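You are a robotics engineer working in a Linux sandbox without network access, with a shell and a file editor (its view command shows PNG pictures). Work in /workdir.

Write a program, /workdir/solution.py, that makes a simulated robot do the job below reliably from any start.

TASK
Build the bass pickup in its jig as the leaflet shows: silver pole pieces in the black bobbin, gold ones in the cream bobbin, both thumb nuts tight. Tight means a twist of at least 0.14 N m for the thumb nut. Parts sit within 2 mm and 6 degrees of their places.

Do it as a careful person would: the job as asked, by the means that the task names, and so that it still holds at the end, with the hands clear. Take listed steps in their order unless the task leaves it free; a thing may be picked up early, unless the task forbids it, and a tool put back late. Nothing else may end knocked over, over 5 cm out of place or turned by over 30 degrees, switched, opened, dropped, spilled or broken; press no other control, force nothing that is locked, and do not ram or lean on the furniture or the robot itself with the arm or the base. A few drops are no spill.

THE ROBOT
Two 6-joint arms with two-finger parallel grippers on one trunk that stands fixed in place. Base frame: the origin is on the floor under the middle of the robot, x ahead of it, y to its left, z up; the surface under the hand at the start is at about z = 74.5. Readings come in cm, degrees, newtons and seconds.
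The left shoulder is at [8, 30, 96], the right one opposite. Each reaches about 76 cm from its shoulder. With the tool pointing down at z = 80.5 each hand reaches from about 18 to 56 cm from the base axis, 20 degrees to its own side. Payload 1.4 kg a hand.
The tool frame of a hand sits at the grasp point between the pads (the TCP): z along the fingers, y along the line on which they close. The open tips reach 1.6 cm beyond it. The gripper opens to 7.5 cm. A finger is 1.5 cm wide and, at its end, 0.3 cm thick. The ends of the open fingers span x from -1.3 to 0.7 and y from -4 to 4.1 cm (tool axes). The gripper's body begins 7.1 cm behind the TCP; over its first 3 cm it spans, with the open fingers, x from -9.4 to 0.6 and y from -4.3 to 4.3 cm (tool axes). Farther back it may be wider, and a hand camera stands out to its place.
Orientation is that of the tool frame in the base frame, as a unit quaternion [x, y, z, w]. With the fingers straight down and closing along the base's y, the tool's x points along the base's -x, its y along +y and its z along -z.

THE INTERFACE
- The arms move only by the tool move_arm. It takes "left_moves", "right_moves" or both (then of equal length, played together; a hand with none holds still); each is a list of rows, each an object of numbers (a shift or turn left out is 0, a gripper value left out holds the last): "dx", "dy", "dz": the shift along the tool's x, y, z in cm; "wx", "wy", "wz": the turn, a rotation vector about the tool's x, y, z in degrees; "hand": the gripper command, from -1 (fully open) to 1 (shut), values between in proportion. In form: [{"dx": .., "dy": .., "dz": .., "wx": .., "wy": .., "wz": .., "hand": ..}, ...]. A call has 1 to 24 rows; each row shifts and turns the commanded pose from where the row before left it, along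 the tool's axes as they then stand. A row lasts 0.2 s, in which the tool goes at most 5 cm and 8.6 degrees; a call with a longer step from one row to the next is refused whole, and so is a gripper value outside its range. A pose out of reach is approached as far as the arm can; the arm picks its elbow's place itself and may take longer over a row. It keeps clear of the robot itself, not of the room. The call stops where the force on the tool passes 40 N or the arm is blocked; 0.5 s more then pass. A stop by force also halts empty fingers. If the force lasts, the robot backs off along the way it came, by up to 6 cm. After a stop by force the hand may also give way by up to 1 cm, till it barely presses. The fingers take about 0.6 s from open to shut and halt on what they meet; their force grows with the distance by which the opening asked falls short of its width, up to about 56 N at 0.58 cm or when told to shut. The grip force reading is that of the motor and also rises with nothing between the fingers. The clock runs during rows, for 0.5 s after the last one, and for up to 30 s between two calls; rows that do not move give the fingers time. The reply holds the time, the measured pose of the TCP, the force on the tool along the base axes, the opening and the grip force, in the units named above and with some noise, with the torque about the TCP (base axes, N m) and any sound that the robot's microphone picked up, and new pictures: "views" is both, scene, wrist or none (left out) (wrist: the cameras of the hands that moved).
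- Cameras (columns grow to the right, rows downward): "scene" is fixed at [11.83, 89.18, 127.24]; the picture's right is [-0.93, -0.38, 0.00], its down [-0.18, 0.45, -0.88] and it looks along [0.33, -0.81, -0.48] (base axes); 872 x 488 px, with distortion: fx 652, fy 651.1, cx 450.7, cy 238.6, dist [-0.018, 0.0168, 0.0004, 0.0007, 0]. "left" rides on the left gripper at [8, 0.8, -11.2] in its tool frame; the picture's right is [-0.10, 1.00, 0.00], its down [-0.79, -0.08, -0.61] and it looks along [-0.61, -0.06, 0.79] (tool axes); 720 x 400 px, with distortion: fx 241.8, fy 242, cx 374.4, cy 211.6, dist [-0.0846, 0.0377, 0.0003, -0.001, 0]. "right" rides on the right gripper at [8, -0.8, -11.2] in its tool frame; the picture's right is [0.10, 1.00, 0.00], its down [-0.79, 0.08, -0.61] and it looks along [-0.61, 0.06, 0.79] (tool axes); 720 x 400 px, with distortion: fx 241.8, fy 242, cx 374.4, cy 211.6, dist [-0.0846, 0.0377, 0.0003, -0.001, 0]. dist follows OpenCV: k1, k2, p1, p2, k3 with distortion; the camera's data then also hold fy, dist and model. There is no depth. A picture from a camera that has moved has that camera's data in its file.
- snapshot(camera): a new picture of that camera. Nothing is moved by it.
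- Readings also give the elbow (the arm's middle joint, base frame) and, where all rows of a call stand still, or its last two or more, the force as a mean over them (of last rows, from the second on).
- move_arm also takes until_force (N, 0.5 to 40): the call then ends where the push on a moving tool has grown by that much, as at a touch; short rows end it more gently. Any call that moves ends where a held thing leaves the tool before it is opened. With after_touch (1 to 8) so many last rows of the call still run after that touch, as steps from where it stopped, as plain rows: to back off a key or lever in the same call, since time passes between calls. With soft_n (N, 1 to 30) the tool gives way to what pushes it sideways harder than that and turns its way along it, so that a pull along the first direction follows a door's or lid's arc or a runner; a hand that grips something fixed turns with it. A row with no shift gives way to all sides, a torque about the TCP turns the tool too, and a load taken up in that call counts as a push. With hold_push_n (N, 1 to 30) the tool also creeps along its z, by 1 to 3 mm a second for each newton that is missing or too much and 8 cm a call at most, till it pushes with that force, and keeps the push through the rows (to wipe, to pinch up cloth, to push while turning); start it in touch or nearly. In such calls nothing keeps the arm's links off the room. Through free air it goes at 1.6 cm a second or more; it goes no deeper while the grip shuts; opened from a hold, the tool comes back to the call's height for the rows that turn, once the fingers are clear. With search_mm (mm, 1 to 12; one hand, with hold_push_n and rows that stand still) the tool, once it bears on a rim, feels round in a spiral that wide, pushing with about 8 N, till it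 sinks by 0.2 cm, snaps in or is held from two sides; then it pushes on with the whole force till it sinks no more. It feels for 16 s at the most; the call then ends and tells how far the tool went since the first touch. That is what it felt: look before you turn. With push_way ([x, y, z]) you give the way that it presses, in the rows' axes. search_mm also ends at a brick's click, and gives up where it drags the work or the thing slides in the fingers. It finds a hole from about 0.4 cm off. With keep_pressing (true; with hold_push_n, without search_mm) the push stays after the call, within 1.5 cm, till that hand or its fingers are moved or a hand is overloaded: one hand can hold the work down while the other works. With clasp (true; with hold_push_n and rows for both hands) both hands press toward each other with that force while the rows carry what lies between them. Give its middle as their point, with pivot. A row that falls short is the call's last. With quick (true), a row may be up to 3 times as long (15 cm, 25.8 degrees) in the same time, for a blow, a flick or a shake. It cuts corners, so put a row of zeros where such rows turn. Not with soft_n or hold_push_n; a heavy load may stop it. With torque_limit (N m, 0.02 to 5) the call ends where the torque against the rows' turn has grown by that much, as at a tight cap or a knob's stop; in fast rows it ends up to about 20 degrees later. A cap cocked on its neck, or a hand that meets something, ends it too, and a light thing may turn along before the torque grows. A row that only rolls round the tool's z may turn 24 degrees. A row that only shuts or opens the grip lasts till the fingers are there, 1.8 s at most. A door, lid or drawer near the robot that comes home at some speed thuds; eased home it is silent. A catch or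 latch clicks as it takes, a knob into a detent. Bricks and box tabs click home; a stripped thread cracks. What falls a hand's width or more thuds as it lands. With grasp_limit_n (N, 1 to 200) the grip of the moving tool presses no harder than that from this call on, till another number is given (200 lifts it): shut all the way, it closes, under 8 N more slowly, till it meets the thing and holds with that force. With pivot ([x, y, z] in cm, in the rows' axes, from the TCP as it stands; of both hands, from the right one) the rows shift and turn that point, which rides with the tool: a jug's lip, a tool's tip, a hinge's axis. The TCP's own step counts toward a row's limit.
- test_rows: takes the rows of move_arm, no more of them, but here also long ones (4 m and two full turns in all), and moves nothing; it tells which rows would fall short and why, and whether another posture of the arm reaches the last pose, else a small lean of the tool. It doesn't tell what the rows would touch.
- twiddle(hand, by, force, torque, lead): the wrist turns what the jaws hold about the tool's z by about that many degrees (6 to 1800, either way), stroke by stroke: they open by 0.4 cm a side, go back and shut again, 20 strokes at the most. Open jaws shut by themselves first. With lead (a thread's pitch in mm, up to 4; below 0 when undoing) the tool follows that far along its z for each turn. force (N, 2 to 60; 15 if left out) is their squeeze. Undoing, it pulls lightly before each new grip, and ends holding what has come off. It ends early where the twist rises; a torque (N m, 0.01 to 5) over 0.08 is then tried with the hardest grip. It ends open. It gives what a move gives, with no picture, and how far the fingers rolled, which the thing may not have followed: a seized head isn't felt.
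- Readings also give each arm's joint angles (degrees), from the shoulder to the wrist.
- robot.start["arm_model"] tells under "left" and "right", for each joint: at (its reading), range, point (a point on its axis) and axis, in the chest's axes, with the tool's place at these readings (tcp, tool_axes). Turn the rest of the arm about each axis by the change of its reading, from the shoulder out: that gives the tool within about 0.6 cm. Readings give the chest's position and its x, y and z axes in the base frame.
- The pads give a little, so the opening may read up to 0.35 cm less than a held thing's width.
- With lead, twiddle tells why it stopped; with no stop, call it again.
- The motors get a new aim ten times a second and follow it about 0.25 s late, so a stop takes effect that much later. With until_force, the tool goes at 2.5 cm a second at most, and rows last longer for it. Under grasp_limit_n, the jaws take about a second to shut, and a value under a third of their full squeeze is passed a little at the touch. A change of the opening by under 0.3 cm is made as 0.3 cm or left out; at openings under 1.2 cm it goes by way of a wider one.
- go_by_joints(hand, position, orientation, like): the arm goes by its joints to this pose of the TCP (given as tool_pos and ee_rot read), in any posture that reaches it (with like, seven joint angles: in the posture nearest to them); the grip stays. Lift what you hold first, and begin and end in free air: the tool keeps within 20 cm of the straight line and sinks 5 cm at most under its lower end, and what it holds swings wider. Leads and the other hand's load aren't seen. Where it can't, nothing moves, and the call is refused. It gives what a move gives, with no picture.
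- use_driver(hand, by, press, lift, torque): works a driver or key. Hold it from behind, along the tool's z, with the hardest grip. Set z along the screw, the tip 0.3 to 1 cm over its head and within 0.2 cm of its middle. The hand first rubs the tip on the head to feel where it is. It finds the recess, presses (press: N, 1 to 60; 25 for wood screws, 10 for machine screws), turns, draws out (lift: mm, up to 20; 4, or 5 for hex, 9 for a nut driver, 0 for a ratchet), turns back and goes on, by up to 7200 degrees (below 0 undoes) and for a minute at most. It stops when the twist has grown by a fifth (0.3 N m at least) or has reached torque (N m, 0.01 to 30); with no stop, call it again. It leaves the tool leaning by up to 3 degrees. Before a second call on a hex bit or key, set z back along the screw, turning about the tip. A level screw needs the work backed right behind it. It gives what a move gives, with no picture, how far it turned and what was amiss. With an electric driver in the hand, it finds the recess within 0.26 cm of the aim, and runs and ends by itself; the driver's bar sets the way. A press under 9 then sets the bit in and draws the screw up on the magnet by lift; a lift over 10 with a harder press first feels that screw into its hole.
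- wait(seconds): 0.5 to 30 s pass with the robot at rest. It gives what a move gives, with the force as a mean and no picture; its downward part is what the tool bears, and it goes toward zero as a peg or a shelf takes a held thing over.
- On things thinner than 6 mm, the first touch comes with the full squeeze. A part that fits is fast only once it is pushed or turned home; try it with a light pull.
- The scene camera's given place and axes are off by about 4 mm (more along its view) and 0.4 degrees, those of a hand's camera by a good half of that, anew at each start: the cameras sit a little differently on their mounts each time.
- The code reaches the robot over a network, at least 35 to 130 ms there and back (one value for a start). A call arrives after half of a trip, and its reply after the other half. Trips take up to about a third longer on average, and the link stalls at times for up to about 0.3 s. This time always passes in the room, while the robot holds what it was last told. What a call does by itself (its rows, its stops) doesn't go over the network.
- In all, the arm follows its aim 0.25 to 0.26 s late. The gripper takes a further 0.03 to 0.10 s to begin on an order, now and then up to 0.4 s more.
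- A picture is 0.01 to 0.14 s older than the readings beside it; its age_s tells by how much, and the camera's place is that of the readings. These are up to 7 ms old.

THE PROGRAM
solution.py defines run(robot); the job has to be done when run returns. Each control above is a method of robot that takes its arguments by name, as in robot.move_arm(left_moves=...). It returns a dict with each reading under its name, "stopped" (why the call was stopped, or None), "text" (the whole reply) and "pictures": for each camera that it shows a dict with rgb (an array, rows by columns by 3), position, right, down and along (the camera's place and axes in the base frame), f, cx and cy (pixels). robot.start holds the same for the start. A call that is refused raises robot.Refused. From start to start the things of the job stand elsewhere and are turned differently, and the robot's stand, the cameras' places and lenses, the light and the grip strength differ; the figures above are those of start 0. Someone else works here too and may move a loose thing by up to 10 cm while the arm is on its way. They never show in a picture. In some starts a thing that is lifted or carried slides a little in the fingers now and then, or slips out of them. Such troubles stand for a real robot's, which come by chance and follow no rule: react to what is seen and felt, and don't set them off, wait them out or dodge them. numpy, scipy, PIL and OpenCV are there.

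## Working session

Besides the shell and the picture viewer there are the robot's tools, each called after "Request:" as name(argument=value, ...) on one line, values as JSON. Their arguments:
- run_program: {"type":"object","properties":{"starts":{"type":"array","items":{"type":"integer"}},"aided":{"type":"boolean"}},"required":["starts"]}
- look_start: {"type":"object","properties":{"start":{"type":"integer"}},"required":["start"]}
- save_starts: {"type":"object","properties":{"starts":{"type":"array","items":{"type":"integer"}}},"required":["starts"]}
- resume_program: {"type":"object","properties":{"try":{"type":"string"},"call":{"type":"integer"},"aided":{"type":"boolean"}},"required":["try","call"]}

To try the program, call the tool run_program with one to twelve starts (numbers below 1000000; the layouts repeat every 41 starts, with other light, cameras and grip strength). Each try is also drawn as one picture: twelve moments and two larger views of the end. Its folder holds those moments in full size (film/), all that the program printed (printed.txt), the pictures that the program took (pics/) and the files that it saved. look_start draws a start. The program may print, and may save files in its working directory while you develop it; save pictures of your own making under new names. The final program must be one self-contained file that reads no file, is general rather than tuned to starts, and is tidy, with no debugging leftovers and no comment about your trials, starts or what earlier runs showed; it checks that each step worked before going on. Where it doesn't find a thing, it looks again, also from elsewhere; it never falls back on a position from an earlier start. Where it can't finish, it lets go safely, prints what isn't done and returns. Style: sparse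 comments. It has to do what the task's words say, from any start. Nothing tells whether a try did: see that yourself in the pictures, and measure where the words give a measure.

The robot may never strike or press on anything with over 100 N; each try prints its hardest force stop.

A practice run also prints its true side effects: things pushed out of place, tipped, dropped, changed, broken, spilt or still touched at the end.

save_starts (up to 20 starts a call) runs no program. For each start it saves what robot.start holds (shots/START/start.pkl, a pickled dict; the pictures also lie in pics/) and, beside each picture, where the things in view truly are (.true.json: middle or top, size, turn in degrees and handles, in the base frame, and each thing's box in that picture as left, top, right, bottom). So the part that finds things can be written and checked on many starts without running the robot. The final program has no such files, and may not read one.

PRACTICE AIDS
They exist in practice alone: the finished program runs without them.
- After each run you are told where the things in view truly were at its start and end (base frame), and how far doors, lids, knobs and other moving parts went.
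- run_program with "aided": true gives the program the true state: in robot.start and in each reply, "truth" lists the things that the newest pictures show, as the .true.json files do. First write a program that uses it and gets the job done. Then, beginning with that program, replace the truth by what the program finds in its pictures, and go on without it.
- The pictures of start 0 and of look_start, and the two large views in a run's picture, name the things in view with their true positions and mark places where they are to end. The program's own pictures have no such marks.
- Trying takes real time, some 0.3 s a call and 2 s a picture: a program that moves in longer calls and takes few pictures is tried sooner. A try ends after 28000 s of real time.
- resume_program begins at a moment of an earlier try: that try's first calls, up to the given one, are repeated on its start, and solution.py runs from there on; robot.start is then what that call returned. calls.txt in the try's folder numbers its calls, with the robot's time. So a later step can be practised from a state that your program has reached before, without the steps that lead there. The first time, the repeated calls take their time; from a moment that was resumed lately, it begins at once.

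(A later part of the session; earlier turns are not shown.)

```bash
cd /workdir; cat src/job.py
```

```text
from bench import *

NUT_HOME, PITCH, RUN_DOWN, FIRM, ATTEMPTS = 4.1, 0.07, 6.5 * 360, 0.22, 8
SEATED = {"bobbin": 0.1, "pole": 0.2, "cover": 0.18, "nut": 0.2}
# The way of a bobbin's lowest corner from its seat, pressing beyond what stops it: x, y, z, pitch, roll.
DIP = [(-0.45, 0.55, 0.7, 3, 10), (-0.45, 0.55, -0.4, 3, 10), (-0.45, -0.8, -0.4, 3, 10), (-0.45, -0.6, -0.5, 0, 10),
       (0.7, -0.2, -0.6, 0, 10), (0.5, 0, -0.6, 0, 4), (0.1, 0, -0.2, 0, 4)]
TURNING = Grasps(round_grasps(2.15, (0.5, 1.5), (1.2, 1.4), 9.0, range(-30, 51, 5)), SPINS)


def resampled(poses, step):
    """Poses along a turn, about step degrees apart."""
    gap = np.linalg.norm(twist(poses[1], poses[0])[:3])
    shares = np.linspace(0, len(poses) - 1, 1 + math.ceil(gap * (len(poses) - 1) / step))[:-1]
    return [shifted(poses[int(s)], s % 1 * twist(poses[int(s) + 1], poses[int(s)])) for s in shares] + [poses[-1]]


class Job(Bench):
    """The steps of the leaflet."""

    turned, jig_known = 0.0, False

    def measure_jig(self):
        """The baseplate has some play in the jig, so its studs and bobbins are measured again after each firm push."""
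        if self.jig_known:
            return
        views = self.views_of([T[:3, 3] * [1, 0.5, 1] for T in self.studs for _ in range(2)], 15, (-40, 40, 40, -40))
        for k, T in enumerate(self.studs):
            found, _, share = fit_part(STUD_POST, T, spread_in(np.eye(3), [0.1] * 3, (0.1, 0.1, 0.01)), views, 0.18, self.things(near=T))
            self.studs[k] = found if share > 0.25 else T
            note("stud", found[:3, 3], share, self.robot.plate())
        for part in self.parts:
            if part.fitted and part.shape is BOBBIN and not any(p.fitted for p in self.parts if p.shape is COVER):
                T = self.plate @ frame(None, (math.copysign(ROW, part.pose[0, 3]), 0, 0.65))
                part.pose = fit_part(BOBBIN, T, spread_in(np.eye(3), (0.1, 0.1, 0.3), (0.04, 0.04, 0.01)), views, 0.1, self.things(part, T))[0]
                note("bobbin", part.pose[:3, 3], twist(part.pose, T), truth(self, BOBBIN, part.pose))
        self.jig_known = True

    @property
    def plate(self):
        a, b = (T[:3, 3] for T in self.studs)
        return frame(rot([0, 0, math.degrees(math.atan2(a[0] - b[0], b[1] - a[1]))]), (*(a + b)[:2] / 2, PLATE))

    def see_in_jig(self, part, seat, guesses):
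        """Measures a part that has been let go in the jig, starting from guesses (pose, play of turns, play of shifts)."""
        views = self.views_of([seat[:3, 3]] * 2, 16, (-40, 40))
        others = self.things(part, seat)
        fits = [fit_part(part.shape, T, spread_in(np.eye(3), turn, shift), views, 2 * max(shift), others) for T, turn, shift in guesses]
        T, _, share = fits[np.argmax([fit[2] - 0.04 * (k > 0) for k, fit in enumerate(fits)])]
        note("  in jig", twist(T, seat), np.array([f[2] for f in fits]), truth(self, part.shape, T))
        if share < 0.25:
            raise Trouble(f"the {part.shape.name} is not where it was put")
        part.pose, part.sharp = T, True
        self.map_room()
        if T[2, 3] > seat[2, 3] + SEATED[part.shape.name]:
            raise Trouble(f"the {part.shape.name} is not down in its place")

    def guide(self, poses):
        """Leads the held part slowly through these poses, as far as what it meets lets it."""
        arm = self.holder
        corners = [arm.pose] + [T @ inv(self.in_hand) for T in poses]
        path = []
        for a, b in zip(corners, corners[1:]):
            d = twist(b, a)
            n = 1 + int(np.linalg.norm(d[3:]) / 0.15 + np.linalg.norm(d[:3]) / 2)
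            path += [arm.joints_for(shifted(a, d * (k + 1) / n)) for k in range(n)]
        self.check(arm.follow(path, free=False))

    def fit_bobbin(self, part, x):
        """Dips one corner into the pocket, slides it against the end rail and then the far rail, and lets the rest drop in."""
        seat = self.plate @ frame(None, (x, 0, 0.65))
        corner = frame(None, (1.1, -4.4, -0.65))

        def dipped(x, y, z, pitch, roll):
            return seat @ corner @ frame(rot([pitch, roll, 0]), (x, y, z)) @ inv(corner)

        start = dipped(*DIP[0])
        self.fetch(part, start)
        way_up = inv(start) @ self.carry(start, 2.0)
        for height in (0.7, 0.0):
            self.see_held()
            self.check(self.holder.line(raised(start, height) @ way_up @ inv(self.in_hand), 0.5))
        self.guide([dipped(*step) @ way_up for step in DIP[1:]])
        note("  stir", twist(self.holder.pose @ self.in_hand, seat @ way_up), truth(self, BOBBIN, seat))
        self.release(seat)
        guesses = [(seat, (0.2, 0.3, 0.4), (0.06, 0.06, 0.015)), (raised(seat, 0.35), (1, 3, 2), (0.3, 0.3, 0.15))]
        guesses += [(raised(seat, 0.2) @ frame(rot([0, s, 0])), (0.5, 1.5, 1), (0.25, 0.1, 0.04)) for s in (11, -11)]
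        guesses += [(raised(seat, 0.17) @ frame(rot([s, 0, 0])), (0.2, 0.3, 0.4), (0.06, 0.2, 0.015)) for s in (2.3, -2.3)]
        self.see_in_jig(part, seat, guesses)

    def rest_on_rim(self, view, pose):
        """Corrects the part's place in the hand, given that it stands on the rim at the height of pose."""
        shape, T = self.held.shape, view.tool @ self.in_hand
        sight, others = T[:3, 3] - view.T[:3, 3], self.things(near=T)
        starts = [frame(None, way * (pose[2, 3] - T[2, 3]) / way[2]) @ T for way in (sight, np.array([0, 0, 1.0]))]
        fits = [fit_part(shape, start, spread_in(np.eye(3), [0.7] * 3, (0.15, 0.15, 0.03)), [view], 0.28, others) for start in starts]
        on_rim = max(fits, key=lambda fit: fit[2])[0]
        note("  on rim", np.array([f[2] for f in fits]), twist(on_rim, T), truth(self, shape, on_rim))
        self.in_hand = inv(view.tool) @ on_rim

    def engage(self, pose, mouths, depth):
        """Lowers the held part from this pose, at which it just meets its mates at the mouths, till it is on or in them."""
        arm, shape, rim = self.holder, self.held.shape, mouths[0][2]

        def tips():
            return move(self.in_hand @ inv(pose), mouths)

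        def sink(by):
            arm.sink(tips().mean(0), rim - by)
            self.check()
            return rim - move(arm.pose, tips().mean(0))[2]

        self.see_held()
        self.check(arm.line(raised(pose, 0.55) @ inv(self.in_hand), 0.7))
        if shape is not COVER:
            # The camera cannot tell how far the part stands out of the fingers; a touch beside the mouth does.
            self.see_held()
            arm.aim(tips(), np.add(mouths, (0, 0.42, 0)), 0.1)
            reached = sink(0.6)
            if reached > 0.4:
                reached = sink(1.1)
            note("  touch %.2f" % reached)
            self.rest_on_rim(arm.look(), pose)
            sink(-0.5)
        for _ in range(10):
            self.see_held()
            left = arm.aim(tips(), mouths)
            first = sink(0.5)
            if (first > 0.12 or shape is NUT) and sink(depth + 0.15) < depth - 0.15:
                note("  wiggle", rim - move(arm.pose, tips().mean(0))[2])
                self.guide([frame(None, (x, y, -depth - 0.1)) @ pose for x, y in ((0.15, 0), (0, 0.15), (-0.15, 0), (0, -0.15), (0, 0))])
            view = arm.look()
            T = view.tool @ self.in_hand
            spread = spread_in(np.eye(3), [0.7] * 3, (0.04, 0.04, 0.3))
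            inside, _, share = fit_part(shape, frame(T[:3, :3], (*pose[:2, 3], T[2, 3])), spread, [view], 0.4, self.things(near=T))
            felt, seen = pose[2, 3] - T[2, 3], pose[2, 3] - inside[2, 3]
            note("  peck left %.2f d1 %.2f felt %.2f seen %.2f share %.2f" % (left, first, felt, seen, share), "T", twist(T, pose), truth(self, shape, pose), arm.q)
            if felt > 0.3 and seen > 0.3:
                self.in_hand = inv(view.tool) @ inside
                return
            self.rest_on_rim(view, pose)
            sink(-0.5)
        raise Trouble(f"the {shape.name} will not go on")

    def fit_pole(self, part, x, y):
        bobbin = next(p for p in self.parts if p.shape is BOBBIN and p.pose[0, 3] * x > 0)
        mouth = move(bobbin.pose, (0, y, 0.65))
        goal = frame(None, mouth + (0, 0, 0.3))
        self.fetch(part, goal)
        pose = raised(self.carry(goal, 2.3), 0.8)
        self.engage(pose, [mouth], 0.7)
        seat = raised(pose, -1.3)
        self.release(seat)
        self.see_in_jig(part, seat, [(seat, [0.5] * 3, (0.04, 0.04, 0.03)), (raised(seat, 0.6), [2] * 3, (0.05, 0.05, 0.3))])

    def fit_cover(self, part):
        seat = raised(self.plate, 1.0)
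        goal = raised(seat, 0.8)
        self.fetch(part, goal)
        pose = raised(self.carry(goal, 2.3), 0.5)
        self.engage(pose, [T[:3, 3] + (0, 0, 0.65) for T in self.studs], 0.55)
        self.release(seat)
        self.see_in_jig(part, seat, [(seat, [0.3] * 3, (0.06, 0.06, 0.03)), (raised(seat, 0.7), [4] * 3, (0.2, 0.2, 0.4))])

    def fit_nut(self, part, number):
        stud = self.studs[number]
        if np.linalg.norm(part.pose[:2, 3] - stud[:2, 3]) > 0.3 or part.pose[2, 3] > NUT_HOME + 0.7 or not part.sharp:
            goal, self.turned = raised(stud, 1.55), 0.0
            self.fetch(part, goal)
            pose = raised(self.carry(goal, 2.0), 0.6)
            self.engage(pose, [stud[:3, 3] + (0, 0, 0.65)], 0.6)
            self.release(raised(pose, -0.6))
            self.see_in_jig(part, part.pose, [(part.pose, [1.0] * 3, (0.06, 0.06, 0.15))])
        self.tighten(part)

    def strokes(self, part):
        """For each hand that can turn the nut, the tool's poses along its best stroke; the better hand comes first."""
        self.map_room(part)
        found = []
        for arm in self.arms.values():
            cost, T = all_costs(arm, self.room, TURNING, frame(None, (*part.pose[:2, 3], NUT_HOME)), 0.9)
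            best = (-np.inf,)
            for steps in range(2, 13):
                runs = np.array([np.roll(cost, -k, 0) for k in range(steps + 1)])
                worth = math.log(steps) - 0.25 * runs.max(0) - 0.25 * runs.mean(0) - 0.3 * TURNING.costs
                first, k = np.unravel_index(worth.argmax(), worth.shape)
                if worth[first, k] > best[0]:
                    best = (worth[first, k], arm, [T[(first + n) % len(SPINS), k] for n in range(steps, -1, -1)])
            found += [best] * (len(best) > 1)
        self.map_room()
        return [way[1:] for way in sorted(found, key=lambda way: -way[0])]

    def turn(self, arm, stroke, height, force):
        """One stroke at the nut. Gives the angle and the twist that was felt at its end."""
        start = raised(stroke[0], height)
        for _ in range(2):
            if np.linalg.norm(twist(start, arm.pose)[3:]) > 0.17:
                arm.line(start)
        start = arm.pose
        arm.grip(0, force)
        if not 1.8 < arm.width < 2.4:
            arm.grip(3.1)
            self.withdraw(arm)
            raise Trouble("the fingers missed the nut")
        stopped = arm.follow([arm.joints_for(raised(T, height - 0.2)) for T in resampled(stroke, 7.5)[1:]], free=False)
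        angle, felt = -twist(arm.pose, start)[2], arm.reply[arm.hand + "_wrist_torque"][2]
        note("  stroke %.0f" % angle, force, arm.reply[arm.hand + "_wrist_torque"], arm.reply[arm.hand + "_ft_force"], arm.width, arm.reply[arm.hand + "_grip_force"],
             twist(start, raised(stroke[0], height))[3:], twist(arm.pose, raised(stroke[-1], height))[2:], self.robot.nut(start))
        arm.grip(3.1)
        if stopped:
            self.withdraw(arm)
            raise Trouble(stopped)
        return angle, felt

    def tighten(self, part):
        """Runs the nut down, then grips harder till the twist is well above what is asked."""
        for arm, stroke in self.strokes(part):
            self.use(arm.hand)
            self.exit = np.eye(4)
            self.travel(arm, raised(stroke[0], 3.0), opening=3.1)
            arm.look()
            force, twists = 33, []
            for count in range(200):
                height = max(0.4 - PITCH * self.turned / 360, 0)
                arm.follow([arm.joints_for(raised(T, height + 0.1)) for T in resampled(stroke, 7.5)[-2:0:-1]] * (count > 0)
                           + [arm.joints_for(raised(stroke[0], height + 0.1 + h)) for h in (2, 1)] * (count == 0) + [arm.joints_for(raised(stroke[0], height))])
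                if count % 5 == 0 or count == 1:
                    self.refit(part, [arm.look()], 0.3)
                angle, felt = self.turn(arm, stroke, height, force)
                self.turned += angle
                part.pose[2, 3] = NUT_HOME + height
                if self.turned > RUN_DOWN:
                    twists.append(felt)
                    if len(twists) > 1 and np.mean(twists[-2:]) > FIRM or len(twists) > 7:
                        break
                    force += 6 * (felt < FIRM)
            self.withdraw(arm)
            home = frame(None, (*part.pose[:2, 3], NUT_HOME))
            self.see_in_jig(part, home, [(home, [0.5] * 3, (0.06, 0.06, 0.15))])
            if np.mean(twists[-2:]) > FIRM:
                self.turned = 0.0
                return
        raise Trouble("the nut does not feel tight")

    def choose(self, shape, shade):
        """The next part of this shape to try: pale for a shade of 1, dark for -1, any for 0."""
        loose = [p for p in self.parts if p.shape is shape and not p.fitted]
        for _ in range(3):
            known = [p for p in loose if p.pose is not None]
            doubt = -0.3 if len(known) == len(loose) else 0.0
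            right = [p for p in known if p.paleness * shade >= 0] or [p for p in known if p.paleness * shade > doubt]
            if right:
                return min(right, key=lambda p: (p.pose[2, 3] < PLATE, p.failures, -p.paleness * shade))
            if len(known) == len(loose):
                max(known, key=lambda p: p.paleness * shade).pose = None
            self.take_stock(self.survey())
        raise Trouble(f"no {shape.name} is to be found")

    def attempt(self, shape, shade, fit, *place):
        for _ in range(ATTEMPTS):
            part = None
            try:
                if self.held:
                    self.set_down()
                self.measure_jig()
                part = self.choose(shape, shade)
                fit(part, *place)
                part.fitted, self.jig_known = True, shape is POLE and sum(p.fitted for p in self.parts if p.shape is POLE) not in (3, 7)
                return True
            except (Trouble, self.robot.Refused) as trouble:
                print("Trying again:", trouble)
                self.jig_known = False
                if part:
                    part.failures += 1
        return False

    def steps_left(self):
        steps = [("cream bobbin", BOBBIN, 1, self.fit_bobbin, ROW), ("black bobbin", BOBBIN, -1, self.fit_bobbin, -ROW)]
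        for name, shade, x in (("gold", -1, ROW), ("silver", 1, -ROW)):
            steps += [(f"{name} pole {k + 1}", POLE, shade, self.fit_pole, x, y) for k, y in enumerate(HOLE_ROW)]
        steps += [("cover", COVER, 0, self.fit_cover)] + [(f"thumb nut {k + 1}", NUT, 0, self.fit_nut, k) for k in (0, 1)]
        return steps[sum(p.fitted for p in self.parts):]
```

```bash
cd /workdir; cat src/plan.py src/rig.py
```

```text
from detect import *


def turns(axis, angles):
    return np.array([frame(rot(np.multiply(axis, a))) for a in angles])


def on_pad(P):
    """Whether points (tool axes) lie on the inner face of a finger."""
    return (P[..., 2] < 1.6) & (P[..., 2] > -1.5) & (P[..., 0] < 0.65) & (P[..., 0] > np.interp(-P[..., 2], -SECTIONS[0], SECTIONS[1]))


class Grasps:
    """Ways to hold a part, and the turns that leave it looking the same.

    Each has a tool pose in the part's frame, a width, a cost, and the step (tool axes) that draws the fingers out of holes.
    """

    def __init__(self, rows, alike):
        self.poses, self.widths, self.costs, self.exits = (np.array(column) for column in zip(*rows))
        self.alike = alike


def round_grasps(width, span, heights, deepest, leans):
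    """The pads lie along the axis, between the ends of span; the tips reach no more than deepest past it if the part lies."""
    axis = np.outer(np.linspace(*span, 40), [0, 0, 1])
    for lean in leans:
        R = tool(0, lean)
        pad, way = R @ [0, 0, 1.05], np.sign(lean)
        past = (way * (FINGER_POINTS @ R.T - pad)[:, 0]).max()
        for back in [0.0] + [past - deepest] * int(20 < abs(lean) < 160 and past > deepest + 0.05):
            for height in heights:
                G = frame(R, np.array([-way * back, 0, height]) - pad)
                touch = on_pad(move(inv(G), axis)).mean() * (span[1] - span[0])
                if touch > 0.45:
                    yield G, width, 2.5 * max(1.0 - touch, 0) + back, np.zeros(3)


def rough_grasps(width, span, heights):
    """Pinches by the pads' margins, for tight places, and at a slant that the part gives way to, for far ones."""
    axis = np.outer(np.linspace(*span, 20), [0, 0, 1])
    for lean, back, height, slant in np.r_[lattice(range(-90, 91, 10), (-0.8, -0.55, -0.3, 0.3, 0.55, 0.8), heights, [0]),
                                           lattice(range(40, 66, 5), (0, -0.3), heights, (-40, -28, 28, 40))]:
        R = tool(0, lean)
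        G = frame(R, np.array([back, 0, 0]) - R @ [0, 0, 1.05])
        touch = min(on_pad(move(inv(G), axis + (x, 0, -height))).mean() for x in (-0.15, 0.15)) * (span[1] - span[0])
        if touch > 0.25:
            yield frame(rot([slant, 0, 0]), (0, 0, height)) @ G, width, 2.5 * max(1.0 - touch, 0) + abs(slant) / 20, np.zeros(3)


def end_grasps(length, offsets):
    """The pads close on the ends of a round part that lies."""
    for way, offset in lattice((1, -1), offsets):
        R = rot([90 * way, 0, 0])
        yield frame(R, -R @ [offset, 0, 1.35]), length, 0.5 + abs(offset), np.zeros(3)


def side_grasps(across, bottom):
    """The pads close across the width."""
    for lean, offset in lattice(np.arange(-52.5, 53, 7.5), (0, 1.5, -1.5, 3, -3)):
        R = tool(90, lean)
        G = frame(R, (0, offset - (R @ [0, 0, 1.2])[1], bottom - (FINGER_POINTS @ R.T)[:, 2].min()))
        yield G, across, abs(lean) / 60 + (offset / 2.2) ** 2, np.zeros(3)


def face_grasps():
    """The pads close on the faces of a bobbin that stands on its side with its x upward."""
    for G, width, cost, step in side_grasps(1.3, 0.1):
        for turn in HALF_TURN:
            yield frame(LYING) @ turn @ G, width, cost, step


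def hole_grasps(top, rows):
    """The front corners of the fingers dip into the outer holes of a row and pinch what lies between them."""
    for lean, x in lattice(np.arange(20, 56, 5), rows):
        R, slope = tool(0, lean), math.tan(math.radians(lean))
        depth = min(0.4, 0.95 / (slope + 1 / slope))
        corner = np.array([x + depth * (slope - 1 / slope) / 2, 0, top - depth])
        yield frame(R, corner - R @ FINGER_CORNER), 4.7, 4 * (0.4 - depth), R.T @ [0, 0, 0.9]


SPINS, HALF_TURN = turns([0, 0, 1], range(0, 360, 10)), turns([0, 0, 1], (0, 180))
BOTH_ENDS = turns([0, 1, 0], (0, 180))
GRASPS = {"pole": Grasps([*round_grasps(0.95, (-1.0, 1.0), (-0.1, 0.3, 0.6, 0.9, 1.2), 0.38, range(-90, 91, 5)), *end_grasps(2.2, [0])],
                         (BOTH_ENDS[:, None] @ SPINS).reshape(-1, 4, 4)),
          "nut": Grasps([*round_grasps(2.15, (0.5, 1.5), (0.7, 0.95, 1.2, 1.5), 0.8, range(-175, 181, 5)), *end_grasps(3.0, (0, 0.6, -0.7))], SPINS),
          "bobbin": Grasps([*side_grasps(2.2, -0.3), *hole_grasps(0.65, [0])], (BOTH_ENDS[:, None] @ HALF_TURN).reshape(-1, 4, 4)),
          "cover": Grasps([*side_grasps(5.35, -0.1), *hole_grasps(1.05, [ROW, -ROW])], HALF_TURN)}
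ROUGH_GRASPS = {"pole": Grasps([*rough_grasps(0.95, (-1.0, 1.0), (0.1, 0.6, 1.0)), *end_grasps(2.2, (-0.7, -0.4, 0.4, 0.65))], GRASPS["pole"].alike),
                "nut": Grasps([*rough_grasps(2.15, (0.5, 1.5), (0.8, 1.3)), *end_grasps(3.0, (-1.0, 0.8))], SPINS)}
FACE_GRASPS = Grasps(face_grasps(), np.eye(4)[None])


def all_costs(arm, room, grasps, at, spare=0.7, least=0.04):
    """The costs and the tool's poses for a part at this pose, by the part's turns and the grasps."""
    T = at @ grasps.alike[:, None] @ grasps.poses
    cost = np.where((T[..., 2, 2] < -0.4) & (np.abs(T[..., 2, 1]) < 0.75), 0.0, np.inf)
    on = np.isfinite(cost)
    sight = unit(placed(T[on], arm.mount[None, :3, 3])[:, 0] - at[:3, 3])[:, 2]
    cost[on] = arm.strain(T[on]) + 3 * T[on][:, 2, 1] ** 2 + 2 * np.maximum(T[on][:, 2, 2] + 0.85, 0) + 3 * np.maximum(0.7 - sight, 0) ** 2
    for width in np.unique(grasps.widths):
        on = (cost < 12) & (grasps.widths == width)
        if on.any():
            cost[on] += room.crowding(T[on], width, spare, least)
    return np.where(cost < 12, cost, np.inf), T


def reach_costs(*args, **options):
    """The least cost of each grasp, and the tool's pose for it."""
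    cost, T = all_costs(*args, **options)
    best = cost.argmin(0), np.arange(cost.shape[1])
    return cost[best], T[best]


def handles(shape):
    """Where and which way a fingertip can push a flat part: points of its top, ways, and the faces' normals (zero in holes)."""
    body = shape.solids[0]
    for k, (spot, normal) in enumerate(zip(body.rim, body.normal)):
        if np.abs(normal).max() > 0.999 and (abs(spot[0]) < 0.6 or k % 2):
            yield from ((spot + (0, 0, body.z1), rot([0, 0, slant]) @ -normal, normal) for slant in range(-20, 21, 10))
    for spot in (rim[:, 0].mean(0) for rim, _ in shape.holes):
        if spot[2] > 0:
            yield from ((spot, rot([0, 0, heading])[0], np.zeros(3)) for heading in np.arange(0, 360, 7.5))


def slides(room, shape, T):
    """Where a flat part gets to as its handles are moved along lines. Gives the lines' ends, the normals, the new poses and how tight the ways are."""
    T = max(T @ GRASPS[shape.name].alike, key=lambda T: T[2, 2])
    level, foot = move(T, shape.points)[:, 2].min(), shape.points[shape.points[:, 2] < shape.points[:, 2].min() + 0.01]
    spot, way, normal = (np.array(column) for column in zip(*handles(shape)))
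    first = math.degrees(math.atan2(-T[0, 1], T[1, 1]))
    start, step, yaw = move(T, spot), 0.5 * way @ rot([0, 0, first]).T, np.full(len(spot), first)
    feet = [foot - inset * unit(foot * [4, 1, 0]) for inset in (0.3, 0.5, 0.7, 0.9)]
    core = next((P for P in feet if room.gaps(hinge(2, first, (*T[:2, 3], level - foot[0, 2])), P, [0])[0] > -0.3), feet[-1])
    going, tight, found = np.full(len(spot), True), np.zeros(len(spot)), []
    for k in range(1, 45):
        lever = placed(hinge(2, yaw, 0), spot[:, None] * [1, 1, 0])[:, 0]
        yaw = yaw + np.degrees(np.cross(lever, step)[:, 2] / ((0.6 * shape.radius) ** 2 + (lever ** 2).sum(1)))
        end = np.c_[(start + k * step)[:, :2], spot[:, 2] + level - foot[0, 2]]
        poses = hinge(2, yaw, end - placed(hinge(2, yaw, 0), spot[:, None])[:, 0])
        facing = (placed(hinge(2, yaw, 0), normal[:, None])[:, 0] * step).sum(1) < -0.42
        going &= (room.gaps(poses, core, [0])[0] > -0.3) & (facing & (k < 19) | ~normal.any(1))
        tight = np.maximum(tight, room.gaps(poses, foot, [2])[0] < -1.1)
        on = going & (support(poses[:, 0, 3], poses[:, 1, 3]) > level - 0.3) & (k > 4)
        found.append((start[on], end[on], normal[on] @ rot([0, 0, first]).T, poses[on], tight[on]))
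    return [np.concatenate(column) for column in zip(*found)]
from plan import *

HANDS = tuple(SIDE)
SURVEYS = [((-20, -7, 6), (-32, -16, 0, 16, 32), 24, 0), ((-26, -13, 0, 13), (-40, -24, -8, 8, 24, 40), 20, 25),
           ((-21, -10, 1, 12), (-44, -31, -18, -6, 6, 18, 31, 44), 17, -25)]


class Trouble(Exception):
    """A step did not go as planned."""


class Rig:
    """The robot at its table: both arms and the way from place to place."""

    def __init__(self, robot):
        self.robot = robot
        self.board = find_board(View(robot.start["pictures"]["scene"]))
        self.room = Room(self.board)
        self.arms = {hand: Arm(robot, hand, self.board) for hand in HANDS}
        for hand, arm in self.arms.items():
            arm.look(robot.start["pictures"][hand])
            arm.sync()
        self.busy, self.surveys = set(HANDS), 0

    def use(self, hand):
        """Gives this arm, with the other one out of the way."""
        for other in self.busy - {hand}:
            self.park(self.arms[other])
        if hand not in self.busy:
            self.arms[hand].sync()
        self.busy = {hand}
        return self.arms[hand]

    def park(self, arm):
        s = SIDE[arm.hand]
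        self.travel(arm, inv(self.board) @ frame(tool(40 * s, 0), (23, 44 * s, 99)))

    def travel(self, arm, goal, load=None, opening=None):
        """Up, across by the joints at a height that is clear, and down."""
        start = arm.pose
        for height in np.arange(min(start[2, 3], goal[2, 3]), 32, 1.5):
            stops = [arm.joints_for(raised(T, max(height - T[2, 3], 0))) for T in (start, goal)]
            across = np.array([arm.tool_at(q) for q in self.between(arm, *stops, 3.0)])
            if self.room.clearance(across, max(arm.width, opening or 0), load).min() > 1.5:
                break
        path = [arm.q]
        for T in self.steps(start, max(height - start[2, 3], 0)):
            path.append(arm.joints_for(T))
        options = {} if opening is None else {"openings": {len(path) - 1: opening}, "grasp_limit_n": 200}
        path += self.between(arm, path[-1], stops[1], 7.0)
        path += [arm.joints_for(T) for T in self.steps(goal, max(height - goal[2, 3], 0))[-2::-1] + [goal]]
        stopped = arm.follow(path[1:], **options)
        if stopped:
            raise Trouble(stopped)

    @staticmethod
    def steps(T, rise):
        n = math.ceil(rise / 2.0)
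        return [raised(T, rise * (k + 1) / n) for k in range(n)]

    @staticmethod
    def between(arm, a, b, step):
        span = np.linalg.norm(forward(arm.hand, a)[:3, 3] - forward(arm.hand, b)[:3, 3])
        n = max(1, math.ceil(max(np.abs(b - a).max(), 2 * span) / step))
        return [a + (b - a) * (k + 1) / n for k in range(n)]

    def viewpoints(self, hand, target, distance, turn=0.0):
        """Poses from which the hand's camera has the target in free sight, the best first."""
        arm, back = self.arms[hand], inv(self.board)
        toward = np.asarray(target, float)[:2] - move(back, (6.0, 30.0 * SIDE[hand], 0))[:2]
        yaw, lean, far, row = lattice(np.arange(-60, 61, 15), np.arange(-20, 66, 5), [1, 1.2, 1.45, 1.75], [-0.3, -0.42, -0.55]).T
        T = np.tile(np.eye(4), (len(yaw), 1, 1))
        T[:, :3, :3] = Rotation.from_euler("ZY", np.c_[math.degrees(math.atan2(toward[1], toward[0])) + yaw, -lean], True).as_matrix() @ DOWN
        sight = np.einsum("nij,nj->ni", T[:, :3, :3] @ arm.mount[:3, :3], unit(np.c_[0 * row, row, 1 + 0 * row]))
        T[:, :3, 3] = target - distance * far[:, None] * sight - T[:, :3, :3] @ arm.mount[:3, 3]
        cost = 0.3 * arm.strain(T) + np.abs(yaw - turn) / 30 + 6 * (1 + sight[:, 2]) + 2.5 * (far - 1) + 3 * np.abs(row + 0.42)
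        cost[self.room.clearance(T, FULL_OPENING) < 2.5] = np.inf
        order = [k for k in np.argsort(cost) if np.isfinite(cost[k])]
        return T[order], cost[order]

    def view_from(self, arm, pose):
        try:
            self.travel(arm, pose, opening=FULL_OPENING)
        except Trouble as trouble:
            print("On the way to a viewpoint:", trouble)
        return arm.look()

    def survey(self):
        """Pictures of the whole table from both hands, each time from other places."""
        xs, ys, distance, turn = SURVEYS[self.surveys % len(SURVEYS)]
        self.surveys += 1
        targets = [(x, y, 0) for k, y in enumerate(ys) for x in xs[::1 if k % 2 else -1]]
        options = {hand: [self.viewpoints(hand, target, distance, turn * SIDE[hand]) for target in targets] for hand in HANDS}
        costs = {hand: np.array([np.min(cost, initial=np.inf) for _, cost in options[hand]]) for hand in HANDS}
        views = []
        for hand in HANDS:
            arm = self.use(hand)
            for k in np.flatnonzero(costs[hand] < np.minimum(*costs.values()) + 1.5)[::int(SIDE[hand])]:
                views.append(self.view_from(arm, options[hand][k][0][0]))
        return views
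```

```bash
cd /workdir; cat src/arm.py src/room.py src/xp.py
```

```text
from board import *

# A finger's outline as its camera sees it (tool axes, y from the pad outward).
FINGER = np.array([(0.825, 1.664, -4.2), (0.74, 0.629, -1.481), (0.717, 0.16, 1.219), (0.602, -0.055, 1.29), (-0.379, -0.072, 1.24),
                   (-1.572, -0.094, -0.206), (-3.648, 0.045, -2.523)])
SMALLEST_STEP = np.array([0.03, 0.04, 0.06, 0.08, 0.1, 0.3])
JITTER = np.array([0.05, 0.1, 0.08, 0.12, 0.12, 0.15])
FULL_OPENING = 7.5
BEAM = ((-20.0, -44.5, 70.0), (14.6, 44.5, 86.6))
HAND_CORNERS = np.r_[lattice([7.4, 10.7], [-2.1, 2.1], [-10.3, -13.2]), lattice([-9.4, 0.7], [-6.5, 6.5], [-5.5, -10.0])]


def finger_edges(width):
    out = []
    for s in (1, -1):
        Y = (FINGER + [0, width / 2, 0]) * [1, s, 1]
        ways = [(0, s, 0)] * 2 + [(0.6, 0, 0.8)] + [(0, -s, 0)] * 3
        out += [segment(a, b, way, 0.25) for a, b, way in zip(Y, Y[1:], ways)]
    return np.concatenate(out)


def finger_border(inner, outer):
    top = inner.max(-1)
    return (np.ptp(inner, axis=-1) < 0.3 * top + 8) & (top < 110) & (outer.sum(-1) > 1.25 * inner.sum(-1))


def gravity_torques(hand, q):
    T, chain = forward(hand, q, True)
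    p = [link[:3, 3] for link in chain]
    masses = [((p[1] + p[2]) / 2, 1.3, 1), ((p[2] + p[3]) / 2, 1.0, 2), (p[4], 0.7, 3), (move(T, [-4.4, 0, -11]), 0.9, 5)]
    return np.array([sum(np.cross(c - p[j], [0, 0, -0.0981 * m]) @ chain[j][:3, JOINT_AXES[j]] for c, m, last in masses if j <= last)
                     for j in range(6)])


def twist(T, origin):
    """The turn and shift, in outer axes, that take origin to T."""
    return np.r_[rotvec(T[:3, :3] @ origin[:3, :3].T), T[:3, 3] - origin[:3, 3]]


class Arm:
    """One arm. A Kalman filter learns from the pictures where the hand truly is for given readings.

    Its state: base (6), joint zeros (6), joint sag (6), joint play (6), camera mount (6), passing joint errors (6), zoom.
    """

    def __init__(self, robot, hand, board):
        self.robot, self.hand, self.board = robot, hand, board
        self.q, self.slack = None, np.zeros(6)
        self.passing = np.array([0.12, 0.12, 0.15, 0.2, 0.25, 0.25])
        self.x = np.r_[np.zeros(12), 0, 0.1, 0.1, 0.7, 0.7, 0, np.zeros(19)]
        self.P = np.diag(np.r_[0.2, 0.2, 0.5, 0.8, 0.8, 0.4, [2.5] * 6, 0, 0.1, 0.15, 0.5, 0.8, 0, 0.1, 0.03, 0.03, 0.05, 0.15, 0.15,
                               [0.4] * 3, [0.4] * 3, self.passing, 0.7] ** 2)
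        self.take(robot.start)
        self.command, self.lag, self.sag = None, np.array([0.27, 0.95, 0.52, 0.5, 0.53, 0.4]), np.array([0, -0.15, -0.13, 0, 0, 0])
        self.given_mount = inv(self.read) @ View(robot.start["pictures"][hand]).given
        self.mount, self.mount_spread = self.given_mount.copy(), np.diag([0.15, 0.15, 0.15, 0.45, 0.25, 0.5, 0.001]) ** 2

    def take(self, reply):
        self.reply, self.width = reply, reply[self.hand + "_grip_width"]
        s, a = SIDE[self.hand], reply[self.hand + "_joint angles"]
        q = np.array([-s * a[0], a[1], a[3], a[4], s * (a[5] - 90), s * a[6]])
        T, chain = forward(self.hand, q, True)
        J = np.radians([np.cross(link[:3, k], T[:3, 3] - link[:3, 3]) for link, k in zip(chain, JOINT_AXES)]).T
        q = q + J.T @ np.linalg.solve(J @ J.T + 0.04 * np.eye(3), reply[self.hand + "_tool_pos"] - T[:3, 3])
        self.read = forward(self.hand, q)
        if self.q is not None:
            self.slack = np.clip(self.slack + (q - self.q) / 0.25, -1, 1)
            keep = np.ones(37)
            keep[30:36] = np.exp(-np.linalg.norm(q - self.q) / 40 - np.abs(q - self.q).clip(0, 1) / 8)
            self.x, self.P = self.x * keep, self.P * np.outer(keep, keep)
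            self.P[30:36, 30:36] += np.diag(self.passing ** 2 * (1 - keep[30:36] ** 2))
        self.q = q

    def camera_at(self, q, x=None, torques=None):
        x = self.x if x is None else x
        torques = gravity_torques(self.hand, q) if torques is None else torques
        T = forward(self.hand, q + x[6:12] + x[12:18] * torques + x[18:24] * self.slack + x[30:36])
        return frame(rot(x[:3]), x[3:6]) @ inv(self.board) @ T @ self.given_mount @ frame(rot(x[24:27]), x[27:30])

    def tool_at(self, q):
        return self.camera_at(q) @ inv(self.mount)

    @property
    def pose(self):
        return self.tool_at(self.q)

    def reading_for(self, T):
        """The read pose at which the tool is truly at T."""
        read = self.board @ T
        for _ in range(4):
            read = read @ inv(self.tool_at(joints(self.hand, read)[0])) @ T
        return read

    def strain(self, T):
        """How awkward the arm's posture is with the tool at these poses; inf where it cannot get."""
        x = self.x
        hand = self.mount @ inv(self.given_mount @ frame(rot(x[24:27]), x[27:30]))
        q, stretch = joints(self.hand, self.board @ inv(frame(rot(x[:3]), x[3:6])) @ T @ hand)
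        q = q - x[6:12] - x[12:18] * gravity_torques(self.hand, [0, 45, 70, 45, 0, 0])
        spare = np.minimum(q - JOINT_LOW, JOINT_HIGH - q)[..., [0, 1, 3, 4, 5]].min(-1)
        cost = np.maximum(stretch - 45.5, 0) ** 2 / 6 + np.maximum(1 - spare / 12, 0) ** 2 * 2 + np.maximum(q[..., 2] - 140, 0) / 15
        fine = (stretch < LONGEST) & (spare > 0) & (q[..., 2] < JOINT_HIGH[2])
        P = placed(forward(self.hand, q[fine]), HAND_CORNERS)
        fine[fine] = np.maximum(P - BEAM[1], BEAM[0] - P).max(-1).min(-1) > 1.7
        return np.where(fine, cost, np.inf)

    def look(self, picture=None):
        """Takes a picture and learns the hand's place from the board in it."""
        view = View(picture or self.robot.snapshot(camera=self.hand)["pictures"][self.hand])
        torques = gravity_torques(self.hand, self.q)
        view.T, view.f = self.camera_at(self.q), view.f * (1 + self.x[36] / 100)
        H = np.zeros((7, 37))
        H[:6] = np.stack([twist(self.camera_at(self.q, self.x + d, torques), view.T) for d in 0.01 * np.eye(37)], 1) / 0.01
        H[6, 36] = 1
        S = H @ self.P @ H.T + np.diag([0.03, 0.03, 0.03, 0.01, 0.01, 0.01, 0.01]) ** 2
        doubt = math.sqrt(np.trace(S[:3, :3])) * 4.2 + math.sqrt(np.trace(S[3:6, 3:6])) * 10
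        change, spread, view.agree = fit_camera(view, S, max(2 * doubt, 10))
        view.spread, view.change = spread, change
        K = self.P @ H.T @ np.linalg.inv(S)
        self.x, self.P = self.x + K @ change, self.P - K @ (S - spread) @ K.T
        left = twist(view.T, self.camera_at(self.q))
        self.x = self.x + K @ np.r_[left, 0]
        if self.width > FULL_OPENING - 0.1:
            self.find_fingers(view)
        view.tool = view.T @ inv(self.mount)
        view.hands = [(view.tool, self.width)]
        return view

    def find_fingers(self, view):
        def measure(view, reach):
            E = finger_edges(self.width)
            uv, n, ok = in_picture(view, E)
            off, contrast = seek(view, uv, n, reach, finger_border)
            ok &= contrast > 0
            return E[ok, 0], (uv + off[:, None] * n)[ok], n[ok]

        seen, zoom, view.T = view.T, view.f, self.mount
        _, spread, agree = fit_camera(view, self.mount_spread, 60 * math.sqrt(self.mount_spread[5, 5]), measure)
        if agree > 45:
            self.mount, self.mount_spread = view.T, spread + np.diag([0.01] * 6 + [0]) ** 2
        view.T, view.f = seen, zoom

    def play(self, commands, openings={}, **options):
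        """Sends commanded poses (base frame) as rows, with openings by their numbers. Gives the reason if the call was stopped.

        The robot keeps two decimals of a row, so the command is followed in those too.
        """
        rows, last = [], self.command
        for number, T in enumerate(commands):
            start, d = last, twist(T, last)
            n = max(1, math.ceil(max(np.linalg.norm(d[:3]) / 8.3, np.linalg.norm(d[3:]) / 4.8)))
            for k in range(n):
                step = inv(last) @ shifted(start, d * (k + 1) / n)
                row = np.r_[step[:3, 3], rotvec(step[:3, :3])].round(2)
                rows.append(dict(zip(("dx", "dy", "dz", "wx", "wy", "wz"), row.tolist())))
                last = last @ frame(rot(row[3:]), row[:3])
            if number in openings:
                rows[-1]["hand"] = float(np.clip(1 - 2 * openings[number] / FULL_OPENING, -1, 1))
        for k in range(0, len(rows), 24):
            self.take(self.robot.move_arm(**{self.hand + "_moves": rows[k:k + 24]}, **options))
            if self.reply["stopped"]:
                stopped = self.reply["stopped"]
                self.sync()
                return stopped
        self.command = last
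        if max(joints(self.hand, T)[1] for T in commands) > LONGEST - 0.2:
            self.sync()
        return None

    def sync(self):
        """Makes the commanded pose known again."""
        self.command = self.read
        try:
            self.take(self.robot.go_by_joints(hand=self.hand, position=self.read[:3, 3].tolist(),
                                              orientation=Rotation.from_matrix(self.read[:3, :3]).as_quat().tolist()))
        except self.robot.Refused as refusal:
            print("Refused:", refusal)

    def drag(self, q):
        """How far each joint trails its command; the shoulder's friction grows with its load."""
        return self.lag * [1, 0.3 + 0.078 * abs(gravity_torques(self.hand, q)[1]), 1, 1, 1, 1]

    def follow(self, path, free=True, **options):
        """Leads the joints through the readings in path, each commanded ahead by what its friction holds it back."""
        lead = np.clip((joints(self.hand, self.command)[0] - self.q - self.sag) / self.drag(self.q), -1, 1)
        lead = np.where(np.abs(path[-1] - self.q) < SMALLEST_STEP, 0, lead)
        commands, last, start = [], self.q, self.q
        for q in path:
            lead, last = np.clip(lead + (q - last) / SMALLEST_STEP * 2 * (np.abs(np.array(path) - start).max(0) > SMALLEST_STEP), -1, 1), q
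            commands.append(forward(self.hand, q + lead * self.drag(q) + self.sag))
        stopped = self.play(commands, **options)
        if free and not stopped and np.linalg.norm(twist(forward(self.hand, last), self.read)[3:]) > 0.6:
            note("  short", last - self.q, self.q)
            self.sync()
            return "the arm fell short" if np.abs(last - self.q).max() > 4 else None
        if free and not stopped and last[2] > 50:
            short = np.clip(last - self.q, -0.5, 0.5) * (np.abs(lead) > 0.99) * (np.abs(self.q - start) > 1.0)
            self.lag, self.sag = np.clip(self.lag + 0.1 * short * lead, 0.1, 2.0), self.sag + 0.08 * short
        return stopped

    def joints_for(self, T):
        return np.clip(joints(self.hand, self.reading_for(T))[0], JOINT_LOW - 1, JOINT_HIGH + 1)

    def line(self, T, step=1.5, **options):
        start = self.pose
        d = twist(T, start)
        n = max(1, math.ceil(max(np.linalg.norm(d[:3]) / (4 * step), np.linalg.norm(d[3:]) / step)))
        return self.follow([self.joints_for(shifted(start, d * k / n)) for k in range(1, n + 1)], **options)

    def sunk(self, q, point, height):
        """The joints q with the shoulder turned till a point of the tool is at this height."""
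        q, step = q.copy(), np.array([0, 0.1, 0, 0, 0, 0])
        for _ in range(2):
            a, b = (move(self.tool_at(p), point)[2] for p in (q, q + step))
            q += step * (height - a) / (b - a)
        return q

    def sink(self, point, height):
        """Moves by the shoulder alone, so that the other joints stay where their friction holds them."""
        goal = self.sunk(self.q, point, height)
        n = 1 + int(abs(move(self.pose, point)[2] - height) / 0.3)
        return self.follow([self.q + (goal - self.q) * (k + 1) / n for k in range(n)], free=False)

    def aim(self, points, goals, tolerance=0.04, tries=10):
        """Inches a few joints till sinking will bring the points of the tool onto their goals. Gives the miss that is left."""
        points, goals = np.atleast_2d(points), np.atleast_2d(goals)
        middle, height, extra = points.mean(0), goals[:, 2].mean(), np.zeros(6)

        def entry(q):
            return move(self.tool_at(self.sunk(q, middle, height)), points)[:, :2].ravel()

        for k in range(tries + 1):
            for more in (0.0, 0.2, 0.4):
                if not 0.15 < move(self.pose, middle)[2] - height < 1.0:
                    self.sink(middle, height + 0.5 + more)
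            miss = goals[:, :2].ravel() - entry(self.q)
            worst = np.linalg.norm(miss.reshape(-1, 2), axis=1).max()
            if worst < tolerance or k == tries:
                return worst
            J = np.stack([entry(self.q + 0.1 * step) - entry(self.q) for step in np.eye(6)], 1) / 0.1
            rise = np.array([move(self.tool_at(self.q + 0.1 * step) - self.pose, middle)[2] for step in np.eye(6)]) / 0.1
            lever, plans = np.linalg.norm(J, axis=0) / math.sqrt(len(points)), []
            for chosen in ([5, 2], [5, 3], [0, 2], [0, 3], [5, 0]) if len(points) == 1 else ([0, 2, 5], [0, 3, 5], [0, 2, 4], [0, 3, 4]):
                d = np.zeros(6)
                d[chosen] = np.linalg.lstsq(J[:, chosen], miss, rcond=None)[0]
                d *= np.abs(d) * lever > 0.6 * tolerance
                plans.append((np.linalg.norm(miss - J @ d) + (d != 0) @ (JITTER * lever) + 0.2 * abs(rise @ d) + 0.02 * np.abs(d).sum(), d))
            d, before = min(plans, key=lambda plan: plan[0])[1], self.q
            command = self.q + self.sag + d + np.sign(d) * (0.55 + extra) * self.drag(self.q)
            command[1] -= 0.4 * (k % 2)
            self.play([forward(self.hand, command)])
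            extra = np.where((self.q - before) * d < 0.3 * d ** 2, extra + 0.2, 0)
            note("    aim %.2f" % worst, d, self.q - before)

    def grip(self, width, force=200):
        return self.play([self.command], {0: width}, grasp_limit_n=force)
from shapes import *


def raised(T, dz):
    return frame(None, (0, 0, dz)) @ T


# Sections of a finger: z, back edge, thickness.
FINGER_SECTIONS = [(1.6, -0.6, 0.3), (1.2, -0.9, 0.34), (0.8, -1.25, 0.4), (0.4, -1.6, 0.46), (0.0, -1.9, 0.52), (-0.6, -2.4, 0.62),
                   (-1.3, -3.05, 0.75), (-2.3, -3.9, 1.1), (-3.3, -5.0, 1.5), (-4.2, -6.2, 1.85), (-5.5, -9.4, 2.4)]
SECTIONS, FINGER_CORNER = np.array(FINGER_SECTIONS).T, np.array([0.65, 0, 1.6])
FINGER_POINTS = np.array([(x, y, z) for z, back, thick in FINGER_SECTIONS for x in np.linspace(0.65, back, 4)
                          for y in (0.0, 0.3 + (thick - 0.3) * (1 - 0.6 * (0.65 - x) / (0.65 - back)))])
TIP_POINTS = np.r_[[(x, s * np.interp(-z, -SECTIONS[0], SECTIONS[2]), z) for z in 1.6 - np.linspace(0, 1.6, 22) ** 2 for s in (1, -1)
                    for x in (0.65, np.interp(-z, -SECTIONS[0], SECTIONS[1]))],
                   lattice(np.linspace(-0.6, 0.65, 12), (-0.3, 0.3), [1.6]), lattice((-0.6, 0.65), np.linspace(-0.3, 0.3, 7), [1.6])]
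BODY_POINTS = np.concatenate([lattice(np.linspace(-9.4, 0.7, 6), np.linspace(-4.3, 4.3, 6), [-7.0, -10.0]),
                              lattice([-14.0, -9.0, -4.4, -1.4], [-3.0, 0.0, 3.0], [-14.0, -17.0, -20.0]),
                              lattice([7.4, 9.0, 10.7], [-2.1, -0.7, 0.7, 2.1], [-10.3, -13.2]), lattice([2.0, 3.5, 5.0, 6.5], [0.0], [-11.0])])


def finger_points(*widths):
    return np.concatenate([(FINGER_POINTS + [0, w / 2, 0]) * [1, s, 1] for w in widths for s in (1, -1)])


POSTS = [((-1.0, y - 7, 70.0), (13.0, y + 7, 104.0)) for y in (30, -30)]


def support(x, y):
    """The height of the table, the board and its fittings."""
    z = np.full(np.shape(x), TABLE, np.float32)
    for lo, hi in [BOARD] + RACKS + [JIG, JIG_RIM]:
        z[(x > lo[0]) & (x < hi[0]) & (y > lo[1]) & (y < hi[1])] = hi[2]
    return z


class Room:
    """Height maps of all that the hands must keep clear of, grown sideways by each of MARGINS."""

    CELL, CORNER, MARGINS = 0.125, np.array([-60.0, -75.0]), (0.14, 0.4, 1.0)

    def __init__(self, board):
        x, y = np.meshgrid(*(np.arange(c, -c, self.CELL) for c in self.CORNER), indexing="ij")
        bx, by = move(board, np.stack([x, y, 0 * x], -1)).transpose(2, 0, 1)[:2]
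        leaflet = np.clip(2.0 * (x - 17.6) + TABLE, TABLE, 27.0) * (np.abs(y) < 33)
        shirt = np.clip(3.0 * (14.0 - np.hypot(x - 1.0, y - 53.0)) + TABLE, TABLE, 9.0)
        beam = np.where((bx < BEAM[1][0]) & (np.abs(by) < BEAM[1][1]), BEAM[1][2] - FELT_HEIGHT, TABLE)
        posts = np.where((np.hypot(bx - 6, np.abs(by) - 30) < 6.5) | (np.hypot(bx + 4, by) < 6), 50.0, TABLE)
        piano = np.where((y < -58) & (x > -6), 30.0, TABLE)
        self.fixed = np.float32(np.max([support(x, y), np.where(leaflet > 0, leaflet, TABLE), shirt, beam, posts, piano], 0))
        self.update([])

    def update(self, things):
        z = self.fixed.copy()
        for shape, T in things:
            for solid in shape.solids:
                P = move(T, solid.points)
                cells = np.int32(np.round((P[:, 1::-1] - self.CORNER[::-1]) / self.CELL))
                lo = np.maximum(cells.min(0), 0)
                patch = z[lo[1]:cells[:, 1].max() + 1, lo[0]:cells[:, 0].max() + 1]
                if patch.size:
                    mask = cv2.fillConvexPoly(np.zeros(patch.shape, np.uint8), cv2.convexHull(cells - lo), 1) > 0
                    patch[mask] = np.maximum(patch[mask], P[:, 2].max())
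        sizes = [2 * round(m / self.CELL) + 1 for m in self.MARGINS]
        self.maps = [cv2.dilate(z, cv2.getStructuringElement(cv2.MORPH_ELLIPSE, (n, n))) for n in sizes]

    def gaps(self, T, P, levels):
        """For poses T, the least height of the points P over the maps of these levels."""
        W = P @ np.swapaxes(T[..., :3, :3], -1, -2) + T[..., None, :3, 3]
        cell = np.clip(np.rint((W[..., :2] - self.CORNER) / self.CELL).astype(int), 0, np.array(self.fixed.shape) - 1)
        return [(W[..., 2] - self.maps[k][cell[..., 0], cell[..., 1]]).min(-1) for k in levels]

    def crowding(self, T, width, spare, least=0.04):
        """What it costs that hands at poses T, shut on this width or opened by spare, are near something; inf if they touch."""
        tight, = self.gaps(T, finger_points(width, width + spare), [0])
        easy, = self.gaps(T, finger_points(width + 2 * spare), [1])
        body, = self.gaps(T, BODY_POINTS, [2])
        return np.where((tight > least) & (body > 0.6 + 2 * least), 1.0 * (easy < 0) + np.maximum(0.2 - tight, 0) * 3 + np.maximum(2 - body, 0), np.inf)

    def clearance(self, T, width, load=None):
        return self.gaps(T, np.concatenate([finger_points(width), BODY_POINTS] + ([] if load is None else [load])), [2])[0]
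import sys,pickle,time,os,traceback
from dbg import *
from job import *
class Wrap:
    """practice wrapper: counts calls, keeps the newest truth"""
    def __init__(s,robot,calls=0,B=None):
        s.robot=robot; s.start=robot.start; s.calls=calls; s.truth=robot.start.get('truth') or []; s.Refused=robot.Refused; s.B=B; s.time=0; s.pics=0
        s.out=sys.stdout; sys.stdout=open('log.txt','w',buffering=1); s.note_truth()
        for name in ('move_arm','snapshot','go_by_joints','twiddle','wait','test_rows'):
            def wrap(f,name=name):
                def g(**kw):
                    r=f(**kw); s.calls+=1; s.last=r; s.time=r.get('time_s',s.time); s.pics+=name=='snapshot'
                    if r.get('truth'): s.truth=r['truth']; s.note_truth()
                    if r.get('stopped'): print('!! stopped',r['stopped'],s.calls)
                    if 'sound' in r.get('text',''): print('!! ',[l for l in r['text'].split('\n') if 'sound' in l],s.calls)
                    return r
                return g
            setattr(s,name,wrap(getattr(robot,name)))
    def note_truth(s):
        if s.B is None and any(t['name']=='pickup kit board' for t in s.truth): s.B=true_board(s.truth)
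    def error(s,shape,T):
        c=[(move(inv(s.B),t['centre'])-T[:3,3],t['tilt'],(t['yaw']-rotvec(s.B[:3,:3])[2])%180-90) for t in s.truth if SH.get(t['name']) is shape] if s.B is not None else []
        if not c: return '#%d'%s.calls
        d,tilt,yaw=min(c,key=lambda c:np.linalg.norm(c[0])); return 'TRUE%s t%d y%.0f #%d'%(d,tilt,yaw,s.calls)
    def nut(s,T):
        c=[(move(inv(s.B),t['centre']),t['yaw']) for t in s.truth if t['name']=='thumb nut'] if s.B is not None else []
        return min(c,key=lambda c:np.linalg.norm(c[0]-T[:3,3])) if c else None
    def plate(s):
        if s.B is None: return
        return [(move(inv(s.B),t['centre']),t['yaw']) for t in s.truth if t['name']=='pickup baseplate']
def save(job,name):
    x=job.robot; room=job.room; job.room=None
    for o in (job,*job.arms.values()): o.robot=None
    for a in job.arms.values(): a.reply={k:v for k,v in a.reply.items() if k!='pictures'}
    pickle.dump((job,x.calls,x.B,[p.shape.name for p in job.parts]),open(name+'.state','wb'))
    for o in (job,*job.arms.values()): o.robot=x
    job.room=room
def play(j,stop=99):
    try:
        for name,*step in j.steps_left()[:stop]:
            print('>>>',name)
            ok=j.attempt(*step); n=sum(p.fitted for p in j.parts)
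            print('<<<',name,ok,'call',j.robot.calls,'t %.0f'%j.robot.time,'cpu %.0f'%time.process_time(),time.strftime('%H:%M'))
            if not ok: break
            save(j,'s%02d'%n)
        else:
            if stop==99:
                print('DONE'); probe(j)
    except Exception: traceback.print_exc(file=sys.stdout)
    sys.stdout=j.robot.out; print('fitted',sum(p.fitted for p in j.parts),'failures',sum(p.failures for p in j.parts),'calls',j.robot.calls)
def begin(robot):
    keep_views(); j=Job(Wrap(robot)); j.take_stock(j.survey()); save(j,'s00'); return j
def restore(robot,f):
    job,calls,B,names=pickle.load(open(f,'rb')); x=Wrap(robot,calls,B) if robot else None
    for o in (job,*job.arms.values()): o.robot=x
    for p,n in zip(job.parts,names): p.shape={s.name:s for s in (POLE,NUT,BOBBIN,COVER)}[n]
    job.room=Room(job.board); job.map_room()
    return job
def keep_views():
    old=Arm.look
    def look(s,picture=None):
        v=old(s,picture); v.truth=s.robot.truth; v.hand=s.hand; v.q=s.q; dumpv([v],'v%04d.view'%s.robot.calls); return v
    Arm.look=look
def dumpv(views,f):
    imgs=[v.img for v in views]
    for v in views: v.img=None
    pickle.dump(views,open(f,'wb'))
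    for v,i in zip(views,imgs): v.img=i
def loadv(f):
    V=pickle.load(open(f,'rb'))
    for v in (V if isinstance(V,list) else [V]): v.img=cv2.GaussianBlur(v.rgb.astype(np.float32),(0,0),.6)
    return V

def probe(j):
    for part in [p for p in j.parts if p.shape is NUT]:
        arm,stroke=j.strokes(part)[0]; j.use(arm.hand); j.exit=np.eye(4); k=len(stroke)*2//3; T=stroke[k]
        j.travel(arm,raised(T,3.0),opening=3.1); arm.look(); arm.line(raised(T,1)); arm.look(); arm.line(T)
        c=frame(None,part.pose[:3,3]); at=lambda a:c@frame(rot([0,0,a]))@inv(c)@T
        arm.line(at(3)); free=arm.reply[arm.hand+'_wrist_torque'][2]; arm.grip(0,200); out=[]; y0=j.robot.nut(T)[1]
        for a in (4,5,6,7,8,9,10,12,15):
            arm.follow([arm.joints_for(at(a))],free=False); out.append('%.2f/%.0f'%(arm.reply[arm.hand+'_wrist_torque'][2],j.robot.nut(T)[1]-y0))
        print('probe',arm.hand,'free',free,*out); arm.grip(3.1); j.withdraw(arm)
```

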